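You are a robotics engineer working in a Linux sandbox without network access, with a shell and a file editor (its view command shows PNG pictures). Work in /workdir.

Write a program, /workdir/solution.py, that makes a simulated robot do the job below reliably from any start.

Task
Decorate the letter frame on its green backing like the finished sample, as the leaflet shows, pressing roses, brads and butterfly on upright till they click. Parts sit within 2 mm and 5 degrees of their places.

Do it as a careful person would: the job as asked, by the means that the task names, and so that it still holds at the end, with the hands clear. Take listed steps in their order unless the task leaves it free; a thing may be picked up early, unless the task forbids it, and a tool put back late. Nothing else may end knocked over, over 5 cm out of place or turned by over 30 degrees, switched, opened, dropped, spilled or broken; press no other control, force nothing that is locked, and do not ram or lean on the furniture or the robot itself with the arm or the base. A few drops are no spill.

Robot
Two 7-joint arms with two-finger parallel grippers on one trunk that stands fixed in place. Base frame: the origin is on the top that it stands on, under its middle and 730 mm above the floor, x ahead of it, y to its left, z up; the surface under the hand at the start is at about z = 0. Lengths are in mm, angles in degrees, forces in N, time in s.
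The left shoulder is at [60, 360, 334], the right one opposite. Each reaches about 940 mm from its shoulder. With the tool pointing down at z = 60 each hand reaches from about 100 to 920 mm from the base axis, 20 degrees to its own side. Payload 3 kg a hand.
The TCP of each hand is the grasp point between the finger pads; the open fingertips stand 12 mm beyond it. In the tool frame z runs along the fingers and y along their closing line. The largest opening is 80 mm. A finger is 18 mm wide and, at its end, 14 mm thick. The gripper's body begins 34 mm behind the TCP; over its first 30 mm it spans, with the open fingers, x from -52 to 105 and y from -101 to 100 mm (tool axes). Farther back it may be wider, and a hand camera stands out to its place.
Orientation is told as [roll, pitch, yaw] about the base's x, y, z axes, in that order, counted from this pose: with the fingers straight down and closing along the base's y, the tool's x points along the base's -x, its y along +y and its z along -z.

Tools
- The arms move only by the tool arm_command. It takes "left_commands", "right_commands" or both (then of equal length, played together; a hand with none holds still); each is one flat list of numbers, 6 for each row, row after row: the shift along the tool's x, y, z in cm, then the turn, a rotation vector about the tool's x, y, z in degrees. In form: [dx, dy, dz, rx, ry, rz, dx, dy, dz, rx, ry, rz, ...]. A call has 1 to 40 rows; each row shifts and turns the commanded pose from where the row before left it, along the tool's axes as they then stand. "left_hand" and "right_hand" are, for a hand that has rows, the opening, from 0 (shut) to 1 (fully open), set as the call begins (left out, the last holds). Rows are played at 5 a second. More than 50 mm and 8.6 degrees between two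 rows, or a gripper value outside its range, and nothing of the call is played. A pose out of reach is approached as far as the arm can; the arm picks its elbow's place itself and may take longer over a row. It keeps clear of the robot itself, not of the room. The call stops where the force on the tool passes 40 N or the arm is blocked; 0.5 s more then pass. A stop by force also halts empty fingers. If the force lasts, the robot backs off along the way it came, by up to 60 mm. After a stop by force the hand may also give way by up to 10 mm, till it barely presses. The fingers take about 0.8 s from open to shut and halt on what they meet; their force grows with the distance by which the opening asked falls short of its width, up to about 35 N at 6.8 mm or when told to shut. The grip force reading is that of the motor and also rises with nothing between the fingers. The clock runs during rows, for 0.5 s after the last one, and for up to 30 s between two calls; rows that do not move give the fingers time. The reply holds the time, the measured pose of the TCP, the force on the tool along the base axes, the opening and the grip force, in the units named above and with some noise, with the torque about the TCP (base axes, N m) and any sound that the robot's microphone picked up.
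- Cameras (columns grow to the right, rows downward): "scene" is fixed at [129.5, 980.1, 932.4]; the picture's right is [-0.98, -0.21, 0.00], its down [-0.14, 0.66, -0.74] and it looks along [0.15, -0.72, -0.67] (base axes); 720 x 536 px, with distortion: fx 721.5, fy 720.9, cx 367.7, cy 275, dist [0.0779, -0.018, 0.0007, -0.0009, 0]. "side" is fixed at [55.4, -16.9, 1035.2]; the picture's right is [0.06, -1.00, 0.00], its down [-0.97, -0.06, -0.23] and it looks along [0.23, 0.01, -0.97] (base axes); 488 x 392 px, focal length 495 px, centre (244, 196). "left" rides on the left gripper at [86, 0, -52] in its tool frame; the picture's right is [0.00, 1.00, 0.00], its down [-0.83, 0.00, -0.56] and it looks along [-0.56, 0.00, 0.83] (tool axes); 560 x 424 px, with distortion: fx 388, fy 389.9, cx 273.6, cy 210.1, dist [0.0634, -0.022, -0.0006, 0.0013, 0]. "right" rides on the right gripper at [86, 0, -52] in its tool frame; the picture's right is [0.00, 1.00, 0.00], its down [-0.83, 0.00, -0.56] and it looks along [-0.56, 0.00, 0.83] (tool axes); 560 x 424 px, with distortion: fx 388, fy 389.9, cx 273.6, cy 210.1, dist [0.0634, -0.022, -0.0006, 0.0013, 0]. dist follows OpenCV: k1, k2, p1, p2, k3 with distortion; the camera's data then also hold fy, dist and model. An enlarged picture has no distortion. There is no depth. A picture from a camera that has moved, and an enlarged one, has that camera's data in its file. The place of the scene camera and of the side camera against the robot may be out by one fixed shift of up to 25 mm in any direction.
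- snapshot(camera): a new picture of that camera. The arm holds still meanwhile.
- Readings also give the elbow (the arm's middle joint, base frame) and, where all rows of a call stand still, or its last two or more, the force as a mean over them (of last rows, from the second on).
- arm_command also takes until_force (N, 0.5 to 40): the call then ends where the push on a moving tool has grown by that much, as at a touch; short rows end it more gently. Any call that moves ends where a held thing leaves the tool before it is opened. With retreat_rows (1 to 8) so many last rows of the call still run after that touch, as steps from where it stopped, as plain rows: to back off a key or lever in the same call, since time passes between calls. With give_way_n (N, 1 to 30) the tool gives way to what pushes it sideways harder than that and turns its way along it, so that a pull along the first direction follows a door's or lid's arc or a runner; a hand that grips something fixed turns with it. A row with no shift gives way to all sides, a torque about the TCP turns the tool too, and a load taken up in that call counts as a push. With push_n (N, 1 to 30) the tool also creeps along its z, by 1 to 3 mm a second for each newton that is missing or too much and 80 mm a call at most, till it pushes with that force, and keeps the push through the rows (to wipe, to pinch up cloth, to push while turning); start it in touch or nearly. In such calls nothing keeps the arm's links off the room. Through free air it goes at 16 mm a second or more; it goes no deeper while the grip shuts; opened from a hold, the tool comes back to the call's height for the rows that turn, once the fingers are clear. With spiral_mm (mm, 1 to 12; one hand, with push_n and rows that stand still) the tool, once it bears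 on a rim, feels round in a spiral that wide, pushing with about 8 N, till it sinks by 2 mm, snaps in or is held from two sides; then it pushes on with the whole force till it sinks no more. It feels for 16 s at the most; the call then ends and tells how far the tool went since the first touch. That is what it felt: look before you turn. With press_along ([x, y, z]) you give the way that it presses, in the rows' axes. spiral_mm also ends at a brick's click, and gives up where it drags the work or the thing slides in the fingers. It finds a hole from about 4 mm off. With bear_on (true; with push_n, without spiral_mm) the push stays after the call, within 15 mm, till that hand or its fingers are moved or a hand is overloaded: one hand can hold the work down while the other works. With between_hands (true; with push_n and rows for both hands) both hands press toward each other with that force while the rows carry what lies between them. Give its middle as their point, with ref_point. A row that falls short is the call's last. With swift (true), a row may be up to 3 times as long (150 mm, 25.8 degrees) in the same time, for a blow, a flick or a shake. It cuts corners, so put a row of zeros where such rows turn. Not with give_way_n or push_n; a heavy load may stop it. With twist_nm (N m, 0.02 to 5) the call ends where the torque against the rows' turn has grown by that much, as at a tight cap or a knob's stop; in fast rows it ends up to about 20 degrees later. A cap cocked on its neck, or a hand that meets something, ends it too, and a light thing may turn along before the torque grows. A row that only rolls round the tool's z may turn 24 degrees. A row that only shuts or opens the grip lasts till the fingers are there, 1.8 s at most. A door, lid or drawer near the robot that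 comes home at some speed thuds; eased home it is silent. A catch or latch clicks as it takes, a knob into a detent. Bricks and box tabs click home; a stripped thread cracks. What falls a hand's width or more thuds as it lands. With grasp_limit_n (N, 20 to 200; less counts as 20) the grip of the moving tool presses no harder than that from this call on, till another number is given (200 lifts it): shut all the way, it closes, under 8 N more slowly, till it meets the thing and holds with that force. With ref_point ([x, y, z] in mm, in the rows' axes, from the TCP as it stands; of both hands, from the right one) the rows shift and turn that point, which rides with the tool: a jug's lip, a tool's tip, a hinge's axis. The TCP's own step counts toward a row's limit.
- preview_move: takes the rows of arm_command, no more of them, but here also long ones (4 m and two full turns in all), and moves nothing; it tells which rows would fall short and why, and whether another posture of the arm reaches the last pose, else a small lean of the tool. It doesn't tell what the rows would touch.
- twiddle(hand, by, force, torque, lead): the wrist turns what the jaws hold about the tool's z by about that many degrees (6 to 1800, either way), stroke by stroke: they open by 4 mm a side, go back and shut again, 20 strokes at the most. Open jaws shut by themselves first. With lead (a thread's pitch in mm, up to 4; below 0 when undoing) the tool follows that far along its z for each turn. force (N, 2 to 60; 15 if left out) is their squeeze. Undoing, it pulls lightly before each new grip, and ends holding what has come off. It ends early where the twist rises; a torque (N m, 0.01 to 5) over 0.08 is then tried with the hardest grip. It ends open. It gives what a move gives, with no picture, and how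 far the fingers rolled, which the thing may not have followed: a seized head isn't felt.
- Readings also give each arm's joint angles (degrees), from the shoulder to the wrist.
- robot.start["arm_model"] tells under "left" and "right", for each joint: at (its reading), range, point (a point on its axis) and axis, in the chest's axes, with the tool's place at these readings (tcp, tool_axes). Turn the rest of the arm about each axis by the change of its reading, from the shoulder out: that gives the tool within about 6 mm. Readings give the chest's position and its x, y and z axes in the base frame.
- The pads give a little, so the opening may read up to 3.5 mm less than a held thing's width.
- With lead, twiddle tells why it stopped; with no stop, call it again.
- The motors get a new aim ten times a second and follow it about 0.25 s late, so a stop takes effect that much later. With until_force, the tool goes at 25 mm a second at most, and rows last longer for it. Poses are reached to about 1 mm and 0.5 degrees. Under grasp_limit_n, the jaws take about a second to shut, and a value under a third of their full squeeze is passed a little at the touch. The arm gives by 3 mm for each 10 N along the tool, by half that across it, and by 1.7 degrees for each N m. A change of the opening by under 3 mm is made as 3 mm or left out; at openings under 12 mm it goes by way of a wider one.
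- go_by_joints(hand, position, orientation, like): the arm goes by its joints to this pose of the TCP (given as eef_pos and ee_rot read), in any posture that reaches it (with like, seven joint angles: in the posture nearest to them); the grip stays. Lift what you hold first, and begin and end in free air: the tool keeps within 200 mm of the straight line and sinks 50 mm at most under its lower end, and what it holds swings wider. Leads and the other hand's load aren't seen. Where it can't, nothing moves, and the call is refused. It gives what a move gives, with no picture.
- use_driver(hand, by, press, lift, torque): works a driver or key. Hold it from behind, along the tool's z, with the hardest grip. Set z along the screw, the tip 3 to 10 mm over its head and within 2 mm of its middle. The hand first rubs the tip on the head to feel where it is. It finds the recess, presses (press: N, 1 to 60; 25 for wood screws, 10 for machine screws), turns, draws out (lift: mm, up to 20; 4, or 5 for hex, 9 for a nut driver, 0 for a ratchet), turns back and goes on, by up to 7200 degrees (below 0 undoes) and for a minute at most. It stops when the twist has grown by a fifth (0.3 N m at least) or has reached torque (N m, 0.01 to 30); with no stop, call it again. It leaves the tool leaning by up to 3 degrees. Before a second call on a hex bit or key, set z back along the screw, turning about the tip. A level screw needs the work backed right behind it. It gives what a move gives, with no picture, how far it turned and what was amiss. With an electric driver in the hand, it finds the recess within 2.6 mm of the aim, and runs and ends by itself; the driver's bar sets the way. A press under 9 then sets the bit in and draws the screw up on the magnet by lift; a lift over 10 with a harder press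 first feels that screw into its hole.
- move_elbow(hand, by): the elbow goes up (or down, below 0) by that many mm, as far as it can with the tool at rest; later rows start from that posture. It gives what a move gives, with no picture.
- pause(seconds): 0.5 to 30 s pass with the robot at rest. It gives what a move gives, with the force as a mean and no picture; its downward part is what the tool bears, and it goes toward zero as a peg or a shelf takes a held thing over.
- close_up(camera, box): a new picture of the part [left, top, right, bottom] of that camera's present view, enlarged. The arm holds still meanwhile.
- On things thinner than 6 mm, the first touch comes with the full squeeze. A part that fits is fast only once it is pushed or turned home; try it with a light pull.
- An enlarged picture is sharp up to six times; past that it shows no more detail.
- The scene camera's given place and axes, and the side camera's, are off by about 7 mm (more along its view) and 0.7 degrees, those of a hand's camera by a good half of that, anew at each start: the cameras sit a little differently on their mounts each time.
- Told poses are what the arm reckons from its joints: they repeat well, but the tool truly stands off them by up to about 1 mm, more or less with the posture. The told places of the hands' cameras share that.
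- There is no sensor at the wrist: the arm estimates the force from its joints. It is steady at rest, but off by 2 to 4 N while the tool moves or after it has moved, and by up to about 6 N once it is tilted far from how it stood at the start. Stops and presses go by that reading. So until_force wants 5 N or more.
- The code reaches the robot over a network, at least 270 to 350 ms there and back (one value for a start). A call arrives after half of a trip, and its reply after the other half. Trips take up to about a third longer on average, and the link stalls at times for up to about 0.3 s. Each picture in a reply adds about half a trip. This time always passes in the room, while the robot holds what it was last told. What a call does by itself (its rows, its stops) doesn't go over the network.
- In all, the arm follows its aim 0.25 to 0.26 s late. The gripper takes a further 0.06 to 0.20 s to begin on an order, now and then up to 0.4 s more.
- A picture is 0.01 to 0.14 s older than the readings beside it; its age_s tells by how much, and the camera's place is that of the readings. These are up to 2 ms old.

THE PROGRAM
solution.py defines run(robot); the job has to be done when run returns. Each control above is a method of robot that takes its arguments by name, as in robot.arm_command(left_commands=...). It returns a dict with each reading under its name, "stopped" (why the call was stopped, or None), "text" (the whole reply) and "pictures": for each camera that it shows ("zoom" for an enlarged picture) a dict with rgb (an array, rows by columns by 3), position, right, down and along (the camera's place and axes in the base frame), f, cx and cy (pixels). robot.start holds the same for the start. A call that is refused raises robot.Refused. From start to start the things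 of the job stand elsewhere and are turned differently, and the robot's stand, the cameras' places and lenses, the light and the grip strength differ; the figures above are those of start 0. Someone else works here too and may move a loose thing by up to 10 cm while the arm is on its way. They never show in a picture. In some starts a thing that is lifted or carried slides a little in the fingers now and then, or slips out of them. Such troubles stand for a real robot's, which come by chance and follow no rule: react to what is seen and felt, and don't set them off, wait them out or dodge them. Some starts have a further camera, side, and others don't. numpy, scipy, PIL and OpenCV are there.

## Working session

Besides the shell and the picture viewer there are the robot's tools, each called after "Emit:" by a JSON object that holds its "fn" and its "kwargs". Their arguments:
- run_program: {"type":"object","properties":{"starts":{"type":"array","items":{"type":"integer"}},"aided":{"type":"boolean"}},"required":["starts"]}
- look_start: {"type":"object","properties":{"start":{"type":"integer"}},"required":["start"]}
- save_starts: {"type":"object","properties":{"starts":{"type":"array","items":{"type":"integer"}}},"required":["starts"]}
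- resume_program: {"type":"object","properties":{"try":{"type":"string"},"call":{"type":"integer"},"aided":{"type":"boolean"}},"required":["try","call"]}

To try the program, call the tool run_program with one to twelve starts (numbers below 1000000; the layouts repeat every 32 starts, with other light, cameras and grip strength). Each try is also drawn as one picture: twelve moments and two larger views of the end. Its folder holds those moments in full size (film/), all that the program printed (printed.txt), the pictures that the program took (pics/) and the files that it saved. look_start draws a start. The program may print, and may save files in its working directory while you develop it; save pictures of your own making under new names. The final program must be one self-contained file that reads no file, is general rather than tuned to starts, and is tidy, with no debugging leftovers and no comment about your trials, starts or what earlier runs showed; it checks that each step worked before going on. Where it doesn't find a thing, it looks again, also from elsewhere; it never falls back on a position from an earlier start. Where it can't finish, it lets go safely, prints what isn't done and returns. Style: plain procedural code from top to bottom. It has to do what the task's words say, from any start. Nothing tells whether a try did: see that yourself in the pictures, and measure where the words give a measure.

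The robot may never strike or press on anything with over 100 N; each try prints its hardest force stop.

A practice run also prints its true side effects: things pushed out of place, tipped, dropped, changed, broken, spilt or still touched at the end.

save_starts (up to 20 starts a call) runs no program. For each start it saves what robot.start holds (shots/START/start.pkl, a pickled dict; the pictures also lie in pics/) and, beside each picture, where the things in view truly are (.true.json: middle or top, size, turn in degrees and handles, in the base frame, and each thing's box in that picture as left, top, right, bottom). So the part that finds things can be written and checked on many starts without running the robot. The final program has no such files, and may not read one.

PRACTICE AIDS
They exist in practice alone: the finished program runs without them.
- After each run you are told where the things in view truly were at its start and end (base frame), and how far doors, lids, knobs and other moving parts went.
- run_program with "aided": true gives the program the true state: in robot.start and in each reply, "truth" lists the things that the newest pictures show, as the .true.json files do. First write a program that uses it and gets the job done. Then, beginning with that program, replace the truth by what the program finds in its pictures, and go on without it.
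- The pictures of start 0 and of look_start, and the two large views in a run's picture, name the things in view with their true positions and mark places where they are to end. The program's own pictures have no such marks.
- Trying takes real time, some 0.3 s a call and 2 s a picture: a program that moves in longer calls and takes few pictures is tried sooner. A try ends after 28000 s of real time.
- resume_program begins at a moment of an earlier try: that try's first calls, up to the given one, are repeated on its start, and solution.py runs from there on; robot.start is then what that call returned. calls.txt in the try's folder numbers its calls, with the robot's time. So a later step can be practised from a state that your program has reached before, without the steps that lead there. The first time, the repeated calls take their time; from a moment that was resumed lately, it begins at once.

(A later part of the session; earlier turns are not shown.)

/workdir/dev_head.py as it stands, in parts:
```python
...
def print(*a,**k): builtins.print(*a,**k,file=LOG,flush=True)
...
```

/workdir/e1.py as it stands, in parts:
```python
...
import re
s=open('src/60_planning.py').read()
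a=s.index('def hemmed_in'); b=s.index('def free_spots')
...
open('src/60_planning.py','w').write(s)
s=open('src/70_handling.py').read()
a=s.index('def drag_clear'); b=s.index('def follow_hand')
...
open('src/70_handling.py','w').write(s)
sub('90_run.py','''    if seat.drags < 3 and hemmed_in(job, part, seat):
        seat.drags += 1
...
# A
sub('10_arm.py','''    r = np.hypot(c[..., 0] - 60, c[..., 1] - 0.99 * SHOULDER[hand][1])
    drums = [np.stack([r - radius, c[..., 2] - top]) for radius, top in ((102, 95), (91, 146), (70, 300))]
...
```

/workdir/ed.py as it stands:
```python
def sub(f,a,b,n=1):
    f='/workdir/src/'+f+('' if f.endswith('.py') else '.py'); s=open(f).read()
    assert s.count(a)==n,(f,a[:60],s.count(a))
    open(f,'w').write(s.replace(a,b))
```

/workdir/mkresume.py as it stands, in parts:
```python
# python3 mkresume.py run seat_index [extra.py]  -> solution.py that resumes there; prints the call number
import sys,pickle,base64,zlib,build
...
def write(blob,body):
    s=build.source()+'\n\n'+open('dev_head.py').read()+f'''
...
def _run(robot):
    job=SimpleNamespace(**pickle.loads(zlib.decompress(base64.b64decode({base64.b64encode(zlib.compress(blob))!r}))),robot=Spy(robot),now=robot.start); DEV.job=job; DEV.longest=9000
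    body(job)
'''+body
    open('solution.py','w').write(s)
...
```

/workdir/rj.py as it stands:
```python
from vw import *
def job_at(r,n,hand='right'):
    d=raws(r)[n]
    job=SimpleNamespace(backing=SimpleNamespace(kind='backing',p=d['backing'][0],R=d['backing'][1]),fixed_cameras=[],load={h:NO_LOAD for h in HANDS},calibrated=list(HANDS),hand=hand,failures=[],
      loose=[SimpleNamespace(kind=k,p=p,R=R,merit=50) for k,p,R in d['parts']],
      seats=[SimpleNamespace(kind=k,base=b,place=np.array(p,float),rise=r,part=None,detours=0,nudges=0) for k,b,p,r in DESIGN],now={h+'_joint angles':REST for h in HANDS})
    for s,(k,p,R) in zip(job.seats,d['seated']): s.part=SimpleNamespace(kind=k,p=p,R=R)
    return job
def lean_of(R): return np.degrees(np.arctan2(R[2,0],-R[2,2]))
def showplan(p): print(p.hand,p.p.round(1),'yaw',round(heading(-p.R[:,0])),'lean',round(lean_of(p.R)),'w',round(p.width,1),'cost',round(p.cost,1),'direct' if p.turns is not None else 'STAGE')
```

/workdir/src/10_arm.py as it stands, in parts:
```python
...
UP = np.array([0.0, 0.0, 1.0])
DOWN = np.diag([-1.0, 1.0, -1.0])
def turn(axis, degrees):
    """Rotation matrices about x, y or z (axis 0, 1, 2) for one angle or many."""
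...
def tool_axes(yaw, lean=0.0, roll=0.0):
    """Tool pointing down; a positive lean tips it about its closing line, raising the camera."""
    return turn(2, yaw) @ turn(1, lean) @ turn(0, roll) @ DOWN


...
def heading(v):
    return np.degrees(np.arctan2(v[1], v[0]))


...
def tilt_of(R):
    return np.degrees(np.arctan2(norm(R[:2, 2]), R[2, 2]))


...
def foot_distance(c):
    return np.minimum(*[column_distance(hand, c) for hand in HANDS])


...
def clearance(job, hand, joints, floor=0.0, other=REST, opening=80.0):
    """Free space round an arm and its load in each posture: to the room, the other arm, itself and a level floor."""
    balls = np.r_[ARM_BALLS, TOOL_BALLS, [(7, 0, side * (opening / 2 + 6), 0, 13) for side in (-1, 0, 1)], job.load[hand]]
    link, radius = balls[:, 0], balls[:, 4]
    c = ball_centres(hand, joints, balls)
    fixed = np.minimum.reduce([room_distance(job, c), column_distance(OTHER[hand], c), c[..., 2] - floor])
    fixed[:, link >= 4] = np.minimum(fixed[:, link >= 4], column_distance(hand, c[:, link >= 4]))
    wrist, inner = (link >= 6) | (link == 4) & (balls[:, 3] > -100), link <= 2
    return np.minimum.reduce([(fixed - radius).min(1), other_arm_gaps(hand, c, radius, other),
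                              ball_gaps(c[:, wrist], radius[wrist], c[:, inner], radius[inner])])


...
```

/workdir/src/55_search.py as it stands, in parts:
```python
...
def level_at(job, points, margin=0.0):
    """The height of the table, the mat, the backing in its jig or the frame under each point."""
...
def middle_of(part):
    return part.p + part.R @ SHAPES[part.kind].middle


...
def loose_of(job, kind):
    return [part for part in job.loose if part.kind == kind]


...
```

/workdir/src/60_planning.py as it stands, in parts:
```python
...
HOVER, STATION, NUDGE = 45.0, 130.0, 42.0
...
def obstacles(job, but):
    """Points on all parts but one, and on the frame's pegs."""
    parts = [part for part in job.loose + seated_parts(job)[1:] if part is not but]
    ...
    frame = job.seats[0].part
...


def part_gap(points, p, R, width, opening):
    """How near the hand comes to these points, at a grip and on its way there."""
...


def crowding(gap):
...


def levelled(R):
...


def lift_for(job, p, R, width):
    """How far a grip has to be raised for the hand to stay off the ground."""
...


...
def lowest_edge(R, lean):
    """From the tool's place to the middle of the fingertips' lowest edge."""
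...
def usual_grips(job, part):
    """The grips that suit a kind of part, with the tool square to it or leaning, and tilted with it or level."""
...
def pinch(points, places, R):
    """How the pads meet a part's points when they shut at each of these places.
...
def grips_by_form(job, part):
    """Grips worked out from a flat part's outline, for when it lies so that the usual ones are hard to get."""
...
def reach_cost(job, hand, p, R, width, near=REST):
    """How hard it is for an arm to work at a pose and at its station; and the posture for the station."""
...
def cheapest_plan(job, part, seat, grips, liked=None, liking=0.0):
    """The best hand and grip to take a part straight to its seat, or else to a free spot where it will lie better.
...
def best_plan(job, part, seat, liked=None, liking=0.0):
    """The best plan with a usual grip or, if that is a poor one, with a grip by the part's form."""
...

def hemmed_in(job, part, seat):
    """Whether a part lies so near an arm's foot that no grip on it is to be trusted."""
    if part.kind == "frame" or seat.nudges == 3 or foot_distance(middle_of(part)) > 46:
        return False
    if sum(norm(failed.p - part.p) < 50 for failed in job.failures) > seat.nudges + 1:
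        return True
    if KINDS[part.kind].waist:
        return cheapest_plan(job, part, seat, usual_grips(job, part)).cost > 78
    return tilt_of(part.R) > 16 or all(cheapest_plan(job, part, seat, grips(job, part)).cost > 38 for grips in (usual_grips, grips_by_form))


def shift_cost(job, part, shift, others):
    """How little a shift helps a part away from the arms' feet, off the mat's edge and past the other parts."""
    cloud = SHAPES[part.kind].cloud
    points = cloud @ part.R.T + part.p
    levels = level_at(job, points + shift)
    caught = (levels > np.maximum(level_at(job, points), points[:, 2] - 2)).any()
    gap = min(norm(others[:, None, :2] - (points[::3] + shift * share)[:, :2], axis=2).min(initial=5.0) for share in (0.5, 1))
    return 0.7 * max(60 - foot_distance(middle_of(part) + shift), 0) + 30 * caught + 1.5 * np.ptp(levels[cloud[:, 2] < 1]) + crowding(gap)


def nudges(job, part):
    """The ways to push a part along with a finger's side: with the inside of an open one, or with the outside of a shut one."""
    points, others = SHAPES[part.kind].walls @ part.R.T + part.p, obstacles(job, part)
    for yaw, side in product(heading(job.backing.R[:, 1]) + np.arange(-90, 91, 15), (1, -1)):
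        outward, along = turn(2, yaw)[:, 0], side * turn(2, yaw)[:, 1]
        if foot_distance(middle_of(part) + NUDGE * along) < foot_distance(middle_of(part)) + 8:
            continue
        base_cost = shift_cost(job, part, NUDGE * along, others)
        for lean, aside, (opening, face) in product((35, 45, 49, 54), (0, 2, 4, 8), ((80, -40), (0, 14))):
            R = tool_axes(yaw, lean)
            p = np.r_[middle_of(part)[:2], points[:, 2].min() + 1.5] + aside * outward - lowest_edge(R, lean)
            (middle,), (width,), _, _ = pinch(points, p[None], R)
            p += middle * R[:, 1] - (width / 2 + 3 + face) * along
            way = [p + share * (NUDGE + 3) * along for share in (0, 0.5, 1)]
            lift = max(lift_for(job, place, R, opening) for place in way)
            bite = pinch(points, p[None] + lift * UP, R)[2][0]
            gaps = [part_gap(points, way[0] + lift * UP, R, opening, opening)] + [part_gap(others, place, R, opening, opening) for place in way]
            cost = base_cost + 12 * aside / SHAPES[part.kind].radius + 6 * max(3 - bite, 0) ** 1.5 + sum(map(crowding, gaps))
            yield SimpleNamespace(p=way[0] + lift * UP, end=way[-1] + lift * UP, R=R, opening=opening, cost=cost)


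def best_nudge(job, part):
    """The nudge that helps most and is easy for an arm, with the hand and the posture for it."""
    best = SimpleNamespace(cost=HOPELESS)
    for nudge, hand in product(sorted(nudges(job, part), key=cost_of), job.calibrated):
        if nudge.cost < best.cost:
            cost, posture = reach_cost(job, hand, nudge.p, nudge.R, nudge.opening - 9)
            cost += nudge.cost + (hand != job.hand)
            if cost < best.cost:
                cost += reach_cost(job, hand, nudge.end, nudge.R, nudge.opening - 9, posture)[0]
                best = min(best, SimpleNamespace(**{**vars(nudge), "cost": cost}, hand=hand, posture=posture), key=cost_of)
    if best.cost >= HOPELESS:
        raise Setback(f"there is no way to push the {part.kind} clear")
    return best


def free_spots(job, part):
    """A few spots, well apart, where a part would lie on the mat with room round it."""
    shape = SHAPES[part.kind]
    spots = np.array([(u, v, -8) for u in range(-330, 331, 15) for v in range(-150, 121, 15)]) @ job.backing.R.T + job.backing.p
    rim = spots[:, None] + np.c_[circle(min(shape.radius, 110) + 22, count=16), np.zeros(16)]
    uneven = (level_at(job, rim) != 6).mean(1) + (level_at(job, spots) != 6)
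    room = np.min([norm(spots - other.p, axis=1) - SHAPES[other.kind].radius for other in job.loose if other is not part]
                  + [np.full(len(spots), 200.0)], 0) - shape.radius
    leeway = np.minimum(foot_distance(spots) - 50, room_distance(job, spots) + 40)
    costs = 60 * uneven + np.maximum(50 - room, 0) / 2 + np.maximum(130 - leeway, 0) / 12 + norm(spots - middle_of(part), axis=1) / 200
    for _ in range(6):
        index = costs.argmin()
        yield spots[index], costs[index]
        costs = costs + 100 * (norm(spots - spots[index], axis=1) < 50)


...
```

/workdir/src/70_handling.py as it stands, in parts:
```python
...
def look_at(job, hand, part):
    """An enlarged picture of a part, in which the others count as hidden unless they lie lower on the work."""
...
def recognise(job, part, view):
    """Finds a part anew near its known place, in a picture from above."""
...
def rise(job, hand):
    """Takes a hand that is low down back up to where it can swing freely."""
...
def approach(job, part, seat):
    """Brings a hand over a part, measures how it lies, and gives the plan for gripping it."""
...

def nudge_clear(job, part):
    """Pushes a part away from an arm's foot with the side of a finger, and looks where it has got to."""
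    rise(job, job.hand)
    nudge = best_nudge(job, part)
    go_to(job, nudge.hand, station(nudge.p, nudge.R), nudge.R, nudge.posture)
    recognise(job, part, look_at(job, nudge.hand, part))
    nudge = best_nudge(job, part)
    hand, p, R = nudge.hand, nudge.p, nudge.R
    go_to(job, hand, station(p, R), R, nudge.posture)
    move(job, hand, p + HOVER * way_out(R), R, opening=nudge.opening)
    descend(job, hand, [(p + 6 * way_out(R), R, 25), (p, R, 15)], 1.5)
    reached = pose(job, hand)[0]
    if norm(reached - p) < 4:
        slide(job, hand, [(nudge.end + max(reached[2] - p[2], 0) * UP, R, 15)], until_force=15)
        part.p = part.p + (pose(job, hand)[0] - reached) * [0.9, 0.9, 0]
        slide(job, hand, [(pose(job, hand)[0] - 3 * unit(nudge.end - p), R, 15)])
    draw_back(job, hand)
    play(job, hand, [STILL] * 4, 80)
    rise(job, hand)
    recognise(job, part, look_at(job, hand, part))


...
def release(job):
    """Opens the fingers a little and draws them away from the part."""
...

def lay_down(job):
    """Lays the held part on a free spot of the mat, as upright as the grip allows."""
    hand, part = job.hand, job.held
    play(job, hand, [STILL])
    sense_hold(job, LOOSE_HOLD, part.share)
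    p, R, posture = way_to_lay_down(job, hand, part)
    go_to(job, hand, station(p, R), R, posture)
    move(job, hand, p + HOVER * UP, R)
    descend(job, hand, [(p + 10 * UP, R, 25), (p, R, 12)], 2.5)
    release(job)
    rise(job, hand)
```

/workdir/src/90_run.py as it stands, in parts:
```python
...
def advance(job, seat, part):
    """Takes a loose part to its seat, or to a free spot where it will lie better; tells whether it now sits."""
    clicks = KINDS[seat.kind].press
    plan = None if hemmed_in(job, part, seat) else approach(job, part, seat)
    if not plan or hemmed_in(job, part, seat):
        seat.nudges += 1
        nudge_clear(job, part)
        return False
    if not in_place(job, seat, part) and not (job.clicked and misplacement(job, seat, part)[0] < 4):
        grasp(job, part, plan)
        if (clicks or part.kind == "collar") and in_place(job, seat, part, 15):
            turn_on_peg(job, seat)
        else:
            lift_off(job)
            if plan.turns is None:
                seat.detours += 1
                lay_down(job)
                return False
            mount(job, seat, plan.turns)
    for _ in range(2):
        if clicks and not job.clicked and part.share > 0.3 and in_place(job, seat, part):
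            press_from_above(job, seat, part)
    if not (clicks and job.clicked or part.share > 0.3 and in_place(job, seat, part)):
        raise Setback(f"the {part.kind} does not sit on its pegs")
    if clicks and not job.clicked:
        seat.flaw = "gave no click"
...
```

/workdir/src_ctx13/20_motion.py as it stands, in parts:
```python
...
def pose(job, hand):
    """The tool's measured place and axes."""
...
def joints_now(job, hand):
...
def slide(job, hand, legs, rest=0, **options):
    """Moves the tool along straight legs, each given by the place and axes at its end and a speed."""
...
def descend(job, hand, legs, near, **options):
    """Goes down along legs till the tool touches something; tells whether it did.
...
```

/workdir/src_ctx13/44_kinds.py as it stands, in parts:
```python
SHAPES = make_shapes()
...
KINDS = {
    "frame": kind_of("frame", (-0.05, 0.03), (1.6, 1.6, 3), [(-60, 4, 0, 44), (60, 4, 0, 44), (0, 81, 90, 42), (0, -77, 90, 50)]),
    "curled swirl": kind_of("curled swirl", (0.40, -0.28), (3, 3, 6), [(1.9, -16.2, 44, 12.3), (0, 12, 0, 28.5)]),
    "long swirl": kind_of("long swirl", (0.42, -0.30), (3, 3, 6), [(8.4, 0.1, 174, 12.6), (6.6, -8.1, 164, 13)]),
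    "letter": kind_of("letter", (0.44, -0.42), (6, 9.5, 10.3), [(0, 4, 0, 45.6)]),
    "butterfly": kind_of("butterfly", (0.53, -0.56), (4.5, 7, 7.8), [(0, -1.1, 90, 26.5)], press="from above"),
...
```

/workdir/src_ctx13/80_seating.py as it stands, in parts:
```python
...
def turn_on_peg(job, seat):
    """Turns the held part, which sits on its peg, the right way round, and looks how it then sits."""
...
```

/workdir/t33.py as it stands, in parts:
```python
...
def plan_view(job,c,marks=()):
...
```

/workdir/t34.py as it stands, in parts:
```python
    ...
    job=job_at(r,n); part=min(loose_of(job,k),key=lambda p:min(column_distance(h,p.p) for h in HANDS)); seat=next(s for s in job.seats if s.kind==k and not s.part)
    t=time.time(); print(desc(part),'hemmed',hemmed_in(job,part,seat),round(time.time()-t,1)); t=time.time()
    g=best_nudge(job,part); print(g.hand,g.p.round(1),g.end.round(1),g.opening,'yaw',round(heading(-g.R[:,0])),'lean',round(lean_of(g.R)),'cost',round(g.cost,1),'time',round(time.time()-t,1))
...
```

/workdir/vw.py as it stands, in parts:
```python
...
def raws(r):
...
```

```bash
cd /workdir && cat > e2.py <<'EOF'
from ed import sub
sub('60_planning.py','''    if KINDS[part.kind].waist:
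        return cheapest_plan(job, part, seat, usual_grips(job, part)).cost > 78
    return tilt_of(part.R) > 16 or all(cheapest_plan(job, part, seat, grips(job, part)).cost > 38 for grips in (usual_grips, grips_by_form))
''','''    kinds, limit = ([usual_grips], 78) if KINDS[part.kind].waist else ([usual_grips, grips_by_form], 52)
    return all(cheapest_plan(job, part, seat, grips(job, part)).cost > limit for grips in kinds)


def path_gap(points, shift, others):
    """How near a part's points come to those of the others, seen from above, while it is shifted."""
    return min(norm(others[:, None, :2] - (points[::3] + share * shift)[:, :2], axis=2).min(initial=9.0) for share in (0.3, 0.65, 1))
''',1)
sub('60_planning.py','''    gap = min(norm(others[:, None, :2] - (points[::3] + shift * share)[:, :2], axis=2).min(initial=5.0) for share in (0.5, 1))
    return 0.7 * max(60 - foot_distance(middle_of(part) + shift), 0) + 30 * caught + 1.5 * np.ptp(levels[cloud[:, 2] < 1]) + crowding(gap)
''','''    return (0.7 * max(60 - foot_distance(middle_of(part) + shift), 0) + 30 * caught + 1.5 * np.ptp(levels[cloud[:, 2] < 1])
            + crowding(path_gap(points, shift, others)))
''',1)
sub('60_planning.py','''            bite = pinch(points, p[None] + lift * UP, R)[2][0]
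''','',1)
sub('60_planning.py','''12 * aside / SHAPES[part.kind].radius + 6 * max(3 - bite, 0) ** 1.5 + sum''','''(16 * aside / SHAPES[part.kind].radius) ** 2 / 10 + 1.5 * lift + sum''',1)
sub('60_planning.py','''def free_spots(job, part):''','''def way_onto_mat(job, hand, part):
    """The tool's place, not far off, at which the held part is over a clear stretch of the mat, away from the arms' feet."""
    (p, R), others, ways = pose(job, hand), obstacles(job, part), []
    points = SHAPES[part.kind].cloud @ part.R.T + part.p
    for length, angle in product((40, 55, 70, 90), range(-105, 106, 15)):
        shift = length * turn(2, angle)[:, 0] + (6.3 - points[:, 2].min()) * UP
        lift = lift_for(job, p + shift, R, part.width)
        uneven = (level_at(job, points + shift, 8) != 6) | (level_at(job, points + shift, -8) != 6)
        gaps = [path_gap(points, shift, others) - 4] + [part_gap(others, p + share * shift, R, part.width, part.width + 9) for share in (0.5, 1)]
        cost = 60 * uneven.mean() + 0.3 * max(85 - foot_distance(middle_of(part) + shift), 0) + length / 15 + 2 * lift + sum(map(crowding, gaps))
        ways.append(SimpleNamespace(p=p + shift + lift * UP, cost=cost))
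    ways = sorted(ways, key=cost_of)[:15]
    return min(ways, key=lambda way: way.cost + reach_cost(job, hand, way.p, R, part.width, joints_now(job, hand))[0]).p


def free_spots(job, part):''',1)
sub('70_handling.py','''def lay_down(job):''','''def hard_to_hold(part):
    """Whether a flat, rigid part lies off the mat by an arm's foot, where the fingertips only just catch it."""
    spec = KINDS[part.kind]
    return not spec.waist and not spec.soft and part.p[2] < 5 and foot_distance(middle_of(part)) < 70


def ease_onto_mat(job):
    """Carries the held part onto the mat so low that it would come to no harm if it slipped."""
    hand, (p, R) = job.hand, pose(job, job.hand)
    goal = way_onto_mat(job, hand, job.held)
    level = max(p[2], goal[2]) + 3.5
    slide(job, hand, [(np.r_[p[:2], level], R, 25), (np.r_[goal[:2], level], R, 60)])
    descend(job, hand, [(goal, R, 12)], 2.5)
    job.trying = None
    release(job)
    rise(job, hand)


def lay_down(job):''',1)
sub('70_handling.py','''def nudge_clear(job, part):''','''def nudge_clear(job, part, seat):''',1)
sub('70_handling.py','''    recognise(job, part, look_at(job, nudge.hand, part))
    nudge = best_nudge(job, part)
''','''    recognise(job, part, look_at(job, nudge.hand, part))
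    nudge, seat.nudges = best_nudge(job, part), seat.nudges + 1
''',1)
sub('70_handling.py','''def nudge_clear(job, part, seat):''','''def nudge_clear(job, part):''',1)
sub('70_handling.py','''    nudge, seat.nudges = best_nudge(job, part), seat.nudges + 1
''','''    nudge = best_nudge(job, part)
''',1)
sub('90_run.py','''            turn_on_peg(job, seat)
        else:
''','''            turn_on_peg(job, seat)
        elif plan.turns is None and hard_to_hold(part) and not seat.detours:
            seat.detours += 1
            ease_onto_mat(job)
            return False
        else:
''',1)
EOF
python3 e2.py && python3 build.py dev_head.py && OMP_NUM_THREADS=1 python3 t34.py && cat > t36.py <<'EOF'
from t33 import *
ims=[]
for r,n,k in (('035_start161',47,'curled swirl'),('035_start175',55,'curled swirl')):
    job=job_at(r,n); part=loose_of(job,k)[0]; tcp,R=raws(r)[n]['tool']; h=raws(r)[n]['hand']; part.width=28 if n==47 else 58
    job.now.update({h+'_eef_pos':tcp,h+'_ee_rot':Rotation.from_matrix(R@DOWN).as_euler('xyz',degrees=True),h+'_joint angles':reach_cost(job,h,tcp,R,28)[1]}); job.bias={h:np.zeros(3)}
    g=way_onto_mat(job,h,part); print(hard_to_hold(part),tcp,g,reach_cost(job,h,g,R,28)[0])
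    part.p=part.p+g-tcp; part.R=levelled(part.R); part.p[2]=6
    showplan(best_plan(job,part,job.seats[1]))
    ims.append(plan_view(job,g))
cv2.imwrite('v/b.png',cv2.resize(np.hstack(ims),None,fx=.6,fy=.6,interpolation=cv2.INTER_AREA))
EOF
OMP_NUM_THREADS=1 python3 t36.py
```

```text
curled swirl [ 164.5 -423.     3.8] yaw -161.2 tilt 23.0 hemmed False 9.1
right [ 167.  -446.8   21.6] [ 155.4 -490.2   21.6] 80 yaw -15 lean 45 cost 41.0 time 2.0
  clear [array([8.4]), array([24.7])] pinch (array([14.42], dtype=float32), array([40.57], dtype=float32), array([-0.3], dtype=float32), array([0.19], dtype=float32))
   after 0 usual_grips bite [0.5] right [ 144.1 -453.4   22.4] yaw -11 lean 38 w 12.3 cost 34.3 STAGE
   after 0 grips_by_form bite [4.] right [ 153.4 -481.3   19.3] yaw -99 lean 54 w 26.2 cost 34.3 STAGE
   after 1 usual_grips bite [2.9] right [ 150.1 -450.5   20.4] yaw -27 lean 52 w 12.3 cost 24.7 STAGE
   after 1 grips_by_form bite [2.1] right [ 159.5 -479.6   21.6] yaw -70 lean 45 w 28.5 cost 42.2 STAGE
curled swirl [ 169.3 -282.2    3.2] yaw -169.5 tilt 23.1 hemmed True 13.3
left [ 194.3 -317.1   28.1] [ 171.9 -278.1   28.1] 0 yaw 30 lean 45 cost 65.7 time 2.1
  clear [array([6.4]), array([2.3])] pinch (array([29.69], dtype=float32), array([19.58], dtype=float32), array([-0.84], dtype=float32), array([0.44], dtype=float32))
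   after 0 grips_by_form bite [2.6] right [ 146.6 -255.2   19.5] yaw 80 lean 52 w 27.7 cost 52.8 STAGE
   after 1 usual_grips bite [1.3] right [ 149.9 -253.9   21.3] yaw 100 lean 52 w 28.5 cost 44.6 STAGE
   after 1 grips_by_form bite [1.9] right [ 150.2 -254.7   21.3] yaw 100 lean 52 w 28.5 cost 54.3 STAGE
pearl [163.9 303.9   1.3] yaw 11.1 tilt 29.3 hemmed True 0.9
right [161.  274.2  22.7] [149.5 230.7  22.7] 80 yaw -15 lean 54 cost 55.2 time 1.8
  clear [array([3.8]), array([14.8])] pinch (array([30.04], dtype=float32), array([12.86], dtype=float32), array([-0.07], dtype=float32), array([0.06], dtype=float32))
   after 0 usual_grips bite [5.3] right [153.9 263.2  16.9] yaw -23 lean 49 w 14.0 cost 31.8 STAGE
   after 1 usual_grips bite [5.3] right [156.1 262.   17.2] yaw -26 lean 49 w 14 cost 21.4 STAGE
True [ 166.74 -441.92   20.49] [ 214.38 -469.42   26.73] 1.5797009492302252
right [ 216.8 -463.9   23.8] yaw -71 lean 45 w 28.5 cost 20.0 STAGE
True [ 164.6  -278.6    19.43] [ 209.6  -356.54   26.9 ] 1.0666072055931866
right [ 212.1 -346.4   23.7] yaw -36 lean 49 w 12.3 cost 22.3 STAGE
```

```bash
cd /workdir && cat > e3.py <<'EOF'
from ed import sub
sub('60_planning.py','(16 * aside / SHAPES[part.kind].radius) ** 2 / 10','(9 * aside / SHAPES[part.kind].radius) ** 2',1)
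sub('10_arm.py','(7, 0, side * (opening / 2 + 6), 0, 13)','(7, 0, side * (opening / 2 + 6), 0, 10)',1)
sub('60_planning.py','''def hemmed_in(job, part, seat):
    """Whether a part lies so near an arm's foot that no grip on it is to be trusted."""''','''def hemmed_in(job, part, seat, limit):
    """Whether a part lies so near an arm's foot that grips on it keep failing, or all cost more than a limit."""''',1)
sub('60_planning.py','''    kinds, limit = ([usual_grips], 78) if KINDS[part.kind].waist else ([usual_grips, grips_by_form], 52)
''','''    kinds = [usual_grips] if KINDS[part.kind].waist else [usual_grips, grips_by_form]
''',1)
sub('90_run.py','''    plan = None if hemmed_in(job, part, seat) else approach(job, part, seat)
    if not plan or hemmed_in(job, part, seat):
''','''    plan = None if hemmed_in(job, part, seat, 140) else approach(job, part, seat)
    if not plan or hemmed_in(job, part, seat, 76):
''',1)
EOF
python3 e3.py && python3 build.py dev_head.py && sed -i 's/hemmed_in(job,part,seat)/hemmed_in(job,part,seat,76)/' t34.py && OMP_NUM_THREADS=1 python3 t34.py | grep -v after; grep -hE "^plan .* cost ([5-9][0-9]|1[0-9][0-9])\.[0-9]" runs/03[35]_*/log.txt | grep -v "swirl" | cut -c1-120 | head -40
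```

```text
curled swirl [ 164.5 -423.     3.8] yaw -161.2 tilt 23.0 hemmed False 9.5
right [ 157.5 -447.2   21.5] [ 135.  -486.1   21.5] 80 yaw -30 lean 49 cost 42.2 time 2.2
  clear [array([6.3]), array([21.])] pinch (array([17.48], dtype=float32), array([37.04], dtype=float32), array([-0.3], dtype=float32), array([0.22], dtype=float32))
curled swirl [ 169.3 -282.2    3.2] yaw -169.5 tilt 23.1 hemmed True 13.4
left [ 192.9 -289.9   29.8] [ 236.4 -301.6   29.8] 80 yaw 75 lean 35 cost 64.9 time 2.1
  clear [array([6.3]), array([25.4])] pinch (array([13.9], dtype=float32), array([4.52], dtype=float32), array([-0.59], dtype=float32), array([1.63], dtype=float32))
pearl [163.9 303.9   1.3] yaw 11.1 tilt 29.3 hemmed True 1.0
right [157.1 275.2  22.7] [145.6 231.7  22.7] 80 yaw -15 lean 54 cost 48.6 time 1.7
  clear [array([2.9]), array([14.1])] pinch (array([30.02], dtype=float32), array([13.96], dtype=float32), array([1.33], dtype=float32), array([0.05], dtype=float32))
plan teal rose left [161.6,-253.6,22.1] yaw 12 lean 45 w 25.1 cost 66.1 STAGE
plan teal rose left [160.6,-254.4,22.2] yaw 13 lean 45 w 25.0 cost 63.7 STAGE
plan teal rose left [160.2,-254.7,20.1] yaw 12 lean 45 w 25.1 cost 63.4 STAGE
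plan teal rose right [157.7,-281.3,22.7] yaw 53 lean 54 w 23.1 cost 73.2 STAGE
plan teal rose right [156.3,-282.1,22.7] yaw 53 lean 54 w 23.1 cost 73.1 STAGE
plan teal rose right [156.2,-282.5,22.7] yaw 52 lean 54 w 23.1 cost 98.2 STAGE
plan pearl left [495.9,-72.7,18.8] yaw -17 lean 0 w 15.9 cost 92.7 STAGE
plan pearl left [495.9,-72.5,18.8] yaw -17 lean 0 w 15.9 cost 88.3 STAGE
plan pearl left [495.7,-72.4,18.8] yaw -18 lean 0 w 15.9 cost 74.3 STAGE
plan teal rose left [153.2,-233.0,20.8] yaw 3 lean 25 w 23.6 cost 58.8 STAGE
plan teal rose left [154.0,-232.4,21.5] yaw 5 lean 25 w 23.6 cost 55.7 STAGE
plan teal rose left [154.0,-232.3,20.9] yaw 4 lean 25 w 23.6 cost 55.7 STAGE
plan cream rose left [157.3,-249.8,23.3] yaw 4 lean 45 w 35.8 cost 55.3 STAGE
plan cream rose left [157.4,-249.9,23.3] yaw 4 lean 45 w 35.8 cost 52.3 STAGE
plan cream rose left [157.2,-250.2,22.3] yaw 3 lean 45 w 35.8 cost 52.3 STAGE
plan pearl right [158.1,159.9,18.8] yaw 19 lean 0 w 14.0 cost 56.4 STAGE
plan pearl right [157.3,-51.5,16.9] yaw 14 lean -11 w 15.9 cost 57.8 STAGE
plan pearl left [157.2,-52.0,16.9] yaw 14 lean -11 w 15.8 cost 60.4 STAGE
plan pearl left [155.5,-52.4,16.9] yaw 16 lean -11 w 15.9 cost 51.3 STAGE
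plan pearl left [156.8,-50.7,15.2] yaw 0 lean 0 w 14.0 cost 62.3 STAGE
plan pearl left [157.1,-50.3,15.1] yaw 0 lean 0 w 14.0 cost 59.3 STAGE
plan pearl left [156.2,-48.5,16.9] yaw -15 lean -11 w 15.9 cost 60.2 STAGE
plan teal rose left [162.5,-253.9,22.1] yaw 12 lean 45 w 25.1 cost 66.0 STAGE
plan teal rose left [161.4,-254.5,21.1] yaw 13 lean 45 w 25.1 cost 63.5 STAGE
plan teal rose left [161.2,-254.6,20.1] yaw 13 lean 45 w 25.1 cost 63.3 STAGE
plan teal rose left [225.0,-68.5,21.3] yaw 16 lean 52 w 29.0 cost 56.6 STAGE
plan teal rose left [226.1,-67.4,22.7] yaw 17 lean 54 w 29.0 cost 51.3 STAGE
plan teal rose left [224.1,-70.7,21.3] yaw -41 lean 52 w 26.6 cost 57.2 STAGE
plan teal rose left [225.3,-70.4,22.7] yaw -34 lean 54 w 26.5 cost 51.8 STAGE
plan teal rose right [287.7,-167.1,21.3] yaw -46 lean 52 w 29.1 cost 62.9 STAGE
plan teal rose right [288.9,-166.8,22.7] yaw -43 lean 54 w 28.9 cost 59.1 STAGE
plan teal rose right [287.9,-167.5,22.7] yaw -52 lean 54 w 29.1 cost 52.7 STAGE
plan pearl left [148.9,26.0,14.4] yaw -15 lean -11 w 15.9 cost 65.4 STAGE
plan pearl left [149.0,26.9,14.4] yaw -16 lean -11 w 15.9 cost 53.8 STAGE
plan pearl left [148.8,26.9,14.4] yaw -16 lean -11 w 15.8 cost 51.9 STAGE
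plan pearl left [153.9,24.9,15.7] yaw -1 lean 25 w 14.0 cost 70.6 STAGE
plan pearl left [153.5,25.1,15.6] yaw 0 lean 25 w 14.0 cost 67.6 STAGE
plan pearl left [153.5,25.0,15.5] yaw 0 lean 25 w 14.0 cost 67.8 STAGE
plan pearl right [166.0,300.4,22.7] yaw -27 lean 54 w 14 cost 89.3 STAGE
plan pearl left [166.8,302.4,22.7] yaw -26 lean 54 w 14 cost 93.7 STAGE
```

```bash
cd /workdir && cat > t37.py <<'EOF'
from t33 import *
job=job_at('035_start175',55); part=loose_of(job,'curled swirl')[0]
pl=cheapest_plan(job,part,job.seats[1],grips_by_form(job,part)); showplan(pl)
print(part_gap(obstacles(job,part),pl.p,pl.R,pl.width,pl.width+9), reach_cost(job,pl.hand,pl.p,pl.R,pl.width)[0])
print([(q.kind,q.p.round()) for q in job.loose if norm(q.p-part.p)<130])
g=SimpleNamespace(p=np.array([161.7,-280.2,21.9]),R=tool_axes(21,49),width=58.7)
print(part_gap(obstacles(job,part),g.p,g.R,g.width,g.width+9))
cv2.imwrite('v/a.png',plan_view(job,part.p+[30,0,0]))
EOF
OMP_NUM_THREADS=1 python3 t37.py
```

```text
left [ 164.6 -282.7   20.7] yaw 6 lean 45 w 54.9 cost 93.5 STAGE
1.9868842296907385 30.975426895060515
[('brass brad', array([ 214., -252.,    6.])), ('collar', array([ 186., -199.,   11.])), ('curled swirl', array([ 169., -282.,    3.])), ('teal rose', array([ 251., -367.,    6.]))]
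0.0
```

```bash
cd /workdir && python3 - <<'EOF'
from ed import sub
s=open('src/60_planning.py').read()
a=s.index('def nudges('); b=s.index('def best_nudge')
s=s[:a]+'''def nudges(job, part):
    """The ways to push a part along with a finger's side: with the inside of an open one, or with the outside of a shut one."""
    shape, others = SHAPES[part.kind], obstacles(job, part)
    points, middle = shape.walls @ part.R.T + part.p, middle_of(part)
    for yaw, side in product(heading(job.backing.R[:, 1]) + np.arange(-90, 91, 15), (1, -1)):
        outward, along = turn(2, yaw)[:, 0], side * turn(2, yaw)[:, 1]
        if foot_distance(middle + NUDGE * along) < foot_distance(middle) + 8:
            continue
        base_cost = shift_cost(job, part, NUDGE * along, others)
        for lean, aside, (opening, face) in product((35, 45, 49, 54), (0, 2, 4, 8), ((80, -40), (0, 14))):
            R = tool_axes(yaw, lean)
            p = np.r_[middle[:2], points[:, 2].min() + 1.5] + aside * outward - lowest_edge(R, lean)
            (centre,), (width,), _, _ = pinch(points, p[None], R)
            way = p + centre * R[:, 1] + np.outer(np.linspace(-3, NUDGE, 3) - width / 2 - face, along)
            lift = max(lift_for(job, place, R, opening) for place in way)
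            way[:, 2] += lift
            missed = max(1 - pinch(points, way[:1], R)[1][0] / shape.radius, 0)
            gaps = [part_gap(points, way[0], R, opening, opening)] + [part_gap(others, place, R, opening, opening) for place in way]
            cost = base_cost + (9 * aside / shape.radius) ** 2 + 1.5 * lift + 25 * missed + sum(map(crowding, gaps))
            yield SimpleNamespace(p=way[0], end=way[-1], R=R, opening=opening, cost=cost)


'''+s[b:]
open('src/60_planning.py','w').write(s)
sub('60_planning.py','30 * caught','45 * caught',1)
s=open('mkresume.py').read()
s=s.replace("DEV.longest=9000\n","DEV.longest=9000\n    for seat in job.seats: seat.nudges=0\n")
open('mkresume.py','w').write(s)
EOF
python3 build.py dev_head.py && OMP_NUM_THREADS=1 python3 t34.py; python3 mkresume.py 035_start186 8 9; grep -n "^SEAT" runs/035_start186/log.txt | cut -c1-150
```

```text
curled swirl [ 164.5 -423.     3.8] yaw -161.2 tilt 23.0 hemmed False 9.5
right [ 167.9 -447.7   21.5] [ 156.2 -491.1   21.5] 80 yaw -15 lean 49 cost 33.1 time 2.1
  clear [array([15.7]), array([28.9])] pinch (array([14.85], dtype=float32), array([40.16], dtype=float32), array([-0.08], dtype=float32), array([0.23], dtype=float32))
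   after 0 usual_grips bite [0.5] right [ 144.1 -453.4   22.4] yaw -11 lean 38 w 12.3 cost 34.3 STAGE
   after 0 grips_by_form bite [4.] right [ 153.4 -481.3   19.3] yaw -99 lean 54 w 26.2 cost 34.3 STAGE
   after 1 usual_grips bite [2.9] right [ 150.1 -450.5   20.4] yaw -27 lean 52 w 12.3 cost 24.7 STAGE
   after 1 grips_by_form bite [3.2] right [ 150.9 -465.9   15.6] yaw 0 lean 45 w 50.6 cost 40.3 STAGE
curled swirl [ 169.3 -282.2    3.2] yaw -169.5 tilt 23.1 hemmed True 13.6
left [ 168.  -272.7   24.9] [ 156.4 -229.2   24.9] 80 yaw 15 lean 49 cost 37.8 time 2.0
  clear [array([10.8]), array([24.3])] pinch (array([-10.91], dtype=float32), array([51.85], dtype=float32), array([-0.2], dtype=float32), array([0.04], dtype=float32))
   after 0 grips_by_form bite [2.8] right [ 156.6 -252.9   19.9] yaw 82 lean 45 w 27.7 cost 56.1 STAGE
   after 1 usual_grips bite [1.4] right [ 160.1 -250.5   21.5] yaw 100 lean 49 w 28.5 cost 43.8 STAGE
   after 1 grips_by_form bite [2.] right [ 160.5 -251.3   21.5] yaw 100 lean 49 w 28.5 cost 50.4 STAGE
pearl [163.9 303.9   1.3] yaw 11.1 tilt 29.3 hemmed True 1.0
right [157.1 275.2  22.7] [145.6 231.7  22.7] 80 yaw -15 lean 54 cost 46.8 time 1.8
  clear [array([2.9]), array([14.1])] pinch (array([30.02], dtype=float32), array([13.96], dtype=float32), array([1.33], dtype=float32), array([0.05], dtype=float32))
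   after 0 usual_grips bite [5.3] right [153.9 263.2  16.9] yaw -23 lean 49 w 14.0 cost 31.8 STAGE
   after 1 usual_grips bite [5.2] right [156.4 263.2  17.2] yaw -4 lean 49 w 14 cost 20.8 STAGE
call 367
98:SEAT frame [0.0,0.0,0.0] t 214.8 real 529 cpu 84 call 105 OK [0.0,0.0,0.0] yaw -0.0 tilt 0.0 [0.0,0.0,0.0] s0.90 
126:SEAT curled swirl [-65.0,70.0,8.0] t 253.6 real 596 cpu 86 call 127 OK [0.0,0.0,0.0] yaw -0.1 tilt 0.0 [0.0,0.0,0.1] s0.90 
157:SEAT long swirl [65.0,-60.0,8.0] t 295.4 real 664 cpu 88 call 152 OK [0.0,0.0,0.0] yaw 0.5 tilt 0.0 [0.0,0.0,0.5] s0.85 
184:SEAT letter [0.0,0.0,0.0] t 329.1 real 721 cpu 90 call 173 OK [0.0,0.0,0.0] yaw -0.2 tilt 0.0 [0.0,0.0,0.2] s0.79 
249:SEAT butterfly [0.0,81.0,8.0] t 438.0 real 973 cpu 101 call 228 OK [0.0,0.0,0.0] yaw -0.5 tilt 0.0 [0.0,0.0,0.5] s0.78 
292:SEAT collar [60.0,40.0,8.0] t 500.3 real 1053 cpu 105 call 264 OK [0.0,0.0,0.0] yaw 0.3 tilt 0.0 [0.0,0.0,0.3] s0.80 
368:SEAT collar [-60.0,-26.0,8.0] t 622.9 real 1254 cpu 117 call 329 OK [0.0,0.0,0.0] yaw 0.6 tilt 0.0 [0.0,0.0,0.6] s0.81 
413:SEAT pearl [70.0,78.0,8.0] t 692.9 real 1405 cpu 125 call 367 OK [0.0,0.0,0.0] yaw 0.1 tilt 0.0 [0.0,0.0,0.1] s0.83 
```

View /workdir/v/a.png

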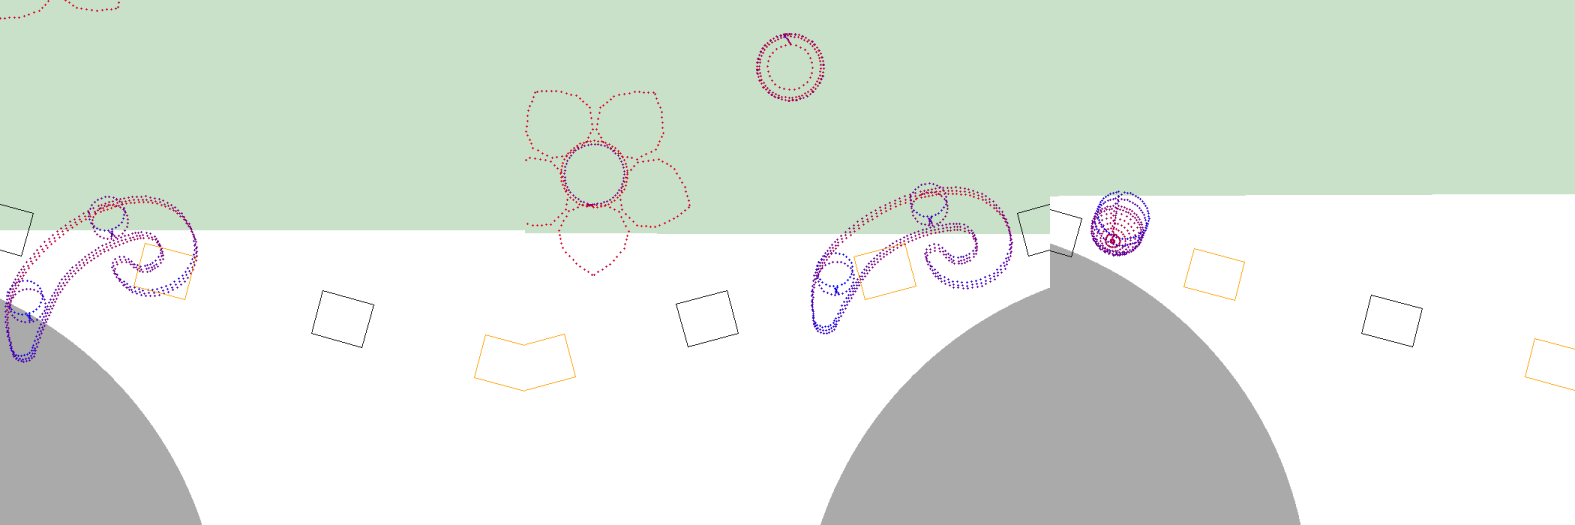

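Emit:
{"fn": "resume_program", "kwargs": {"try": "035_start186", "call": 367}}

```text
start 186: the program ran to its end; ended at 836 s after 73 calls; force stops 0; side effects: none; picture: runs/037_start186/film.png
truly, at the start (base frame, mm): crackled frame middle [360.0, 448.0, 17.0], turned -86.0 degrees; dotted letter middle [418.0, -70.0, 13.0], turned -98.0 degrees; curled swirl middle [293.0, -85.0, 11.0], turned -66.0 degrees; long swirl middle [466.0, -225.0, 11.0], turned -27.0 degrees; leaf collar middle [185.0, -280.0, 5.0], turned -5.0 degrees; leaf collar middle [159.0, -117.0, 5.0], turned 20.0 degrees; cream frame rose middle [265.0, -179.0, 16.0], turned -10.0 degrees; pink frame rose middle [202.0, -29.0, 16.0], turned -172.0 degrees; teal frame rose middle [215.0, -191.0, 15.0], turned 116.0 degrees; teal frame rose middle [378.0, -286.0, 9.0], turned -88.0 degrees; teal frame rose middle [159.0, 45.0, 9.0], turned 87.0 degrees; bronze butterfly middle [180.0, 414.0, 13.0], turned -15.0 degrees; brass letter brad middle [237.0, 309.0, 12.0], turned -7.0 degrees; steel letter brad middle [203.0, 346.0, 12.0], turned -50.0 degrees; steel letter brad middle [413.0, 278.0, 12.0], turned -41.0 degrees; pearl brad middle [249.0, 222.0, 14.0], turned 37.0 degrees
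truly, at the end (base frame, mm): crackled frame middle [351.0, 95.0, 25.0], turned -90.0 degrees; dotted letter middle [353.0, 96.0, 21.0], turned -90.0 degrees; curled swirl middle [421.0, 157.0, 27.0], turned -90.0 degrees; long swirl middle [290.0, 32.0, 27.0], turned -89.0 degrees; leaf collar middle [324.0, 157.0, 26.0], turned 126.0 degrees; leaf collar middle [388.0, 34.0, 26.0], turned -162.0 degrees; cream frame rose middle [265.0, -179.0, 16.0], turned -10.0 degrees; pink frame rose middle [202.0, -29.0, 16.0], turned -172.0 degrees; teal frame rose middle [215.0, -191.0, 15.0], turned 116.0 degrees; teal frame rose middle [378.0, -286.0, 9.0], turned -88.0 degrees; teal frame rose middle [159.0, 45.0, 9.0], turned 87.0 degrees; bronze butterfly middle [433.0, 95.0, 29.0], turned -91.0 degrees; brass letter brad middle [237.0, 309.0, 12.0], turned -7.0 degrees; steel letter brad middle [203.0, 346.0, 12.0], turned -50.0 degrees; steel letter brad middle [413.0, 278.0, 12.0], turned -41.0 degrees; pearl brad middle [429.0, 25.0, 30.0], turned 13.0 degrees
```

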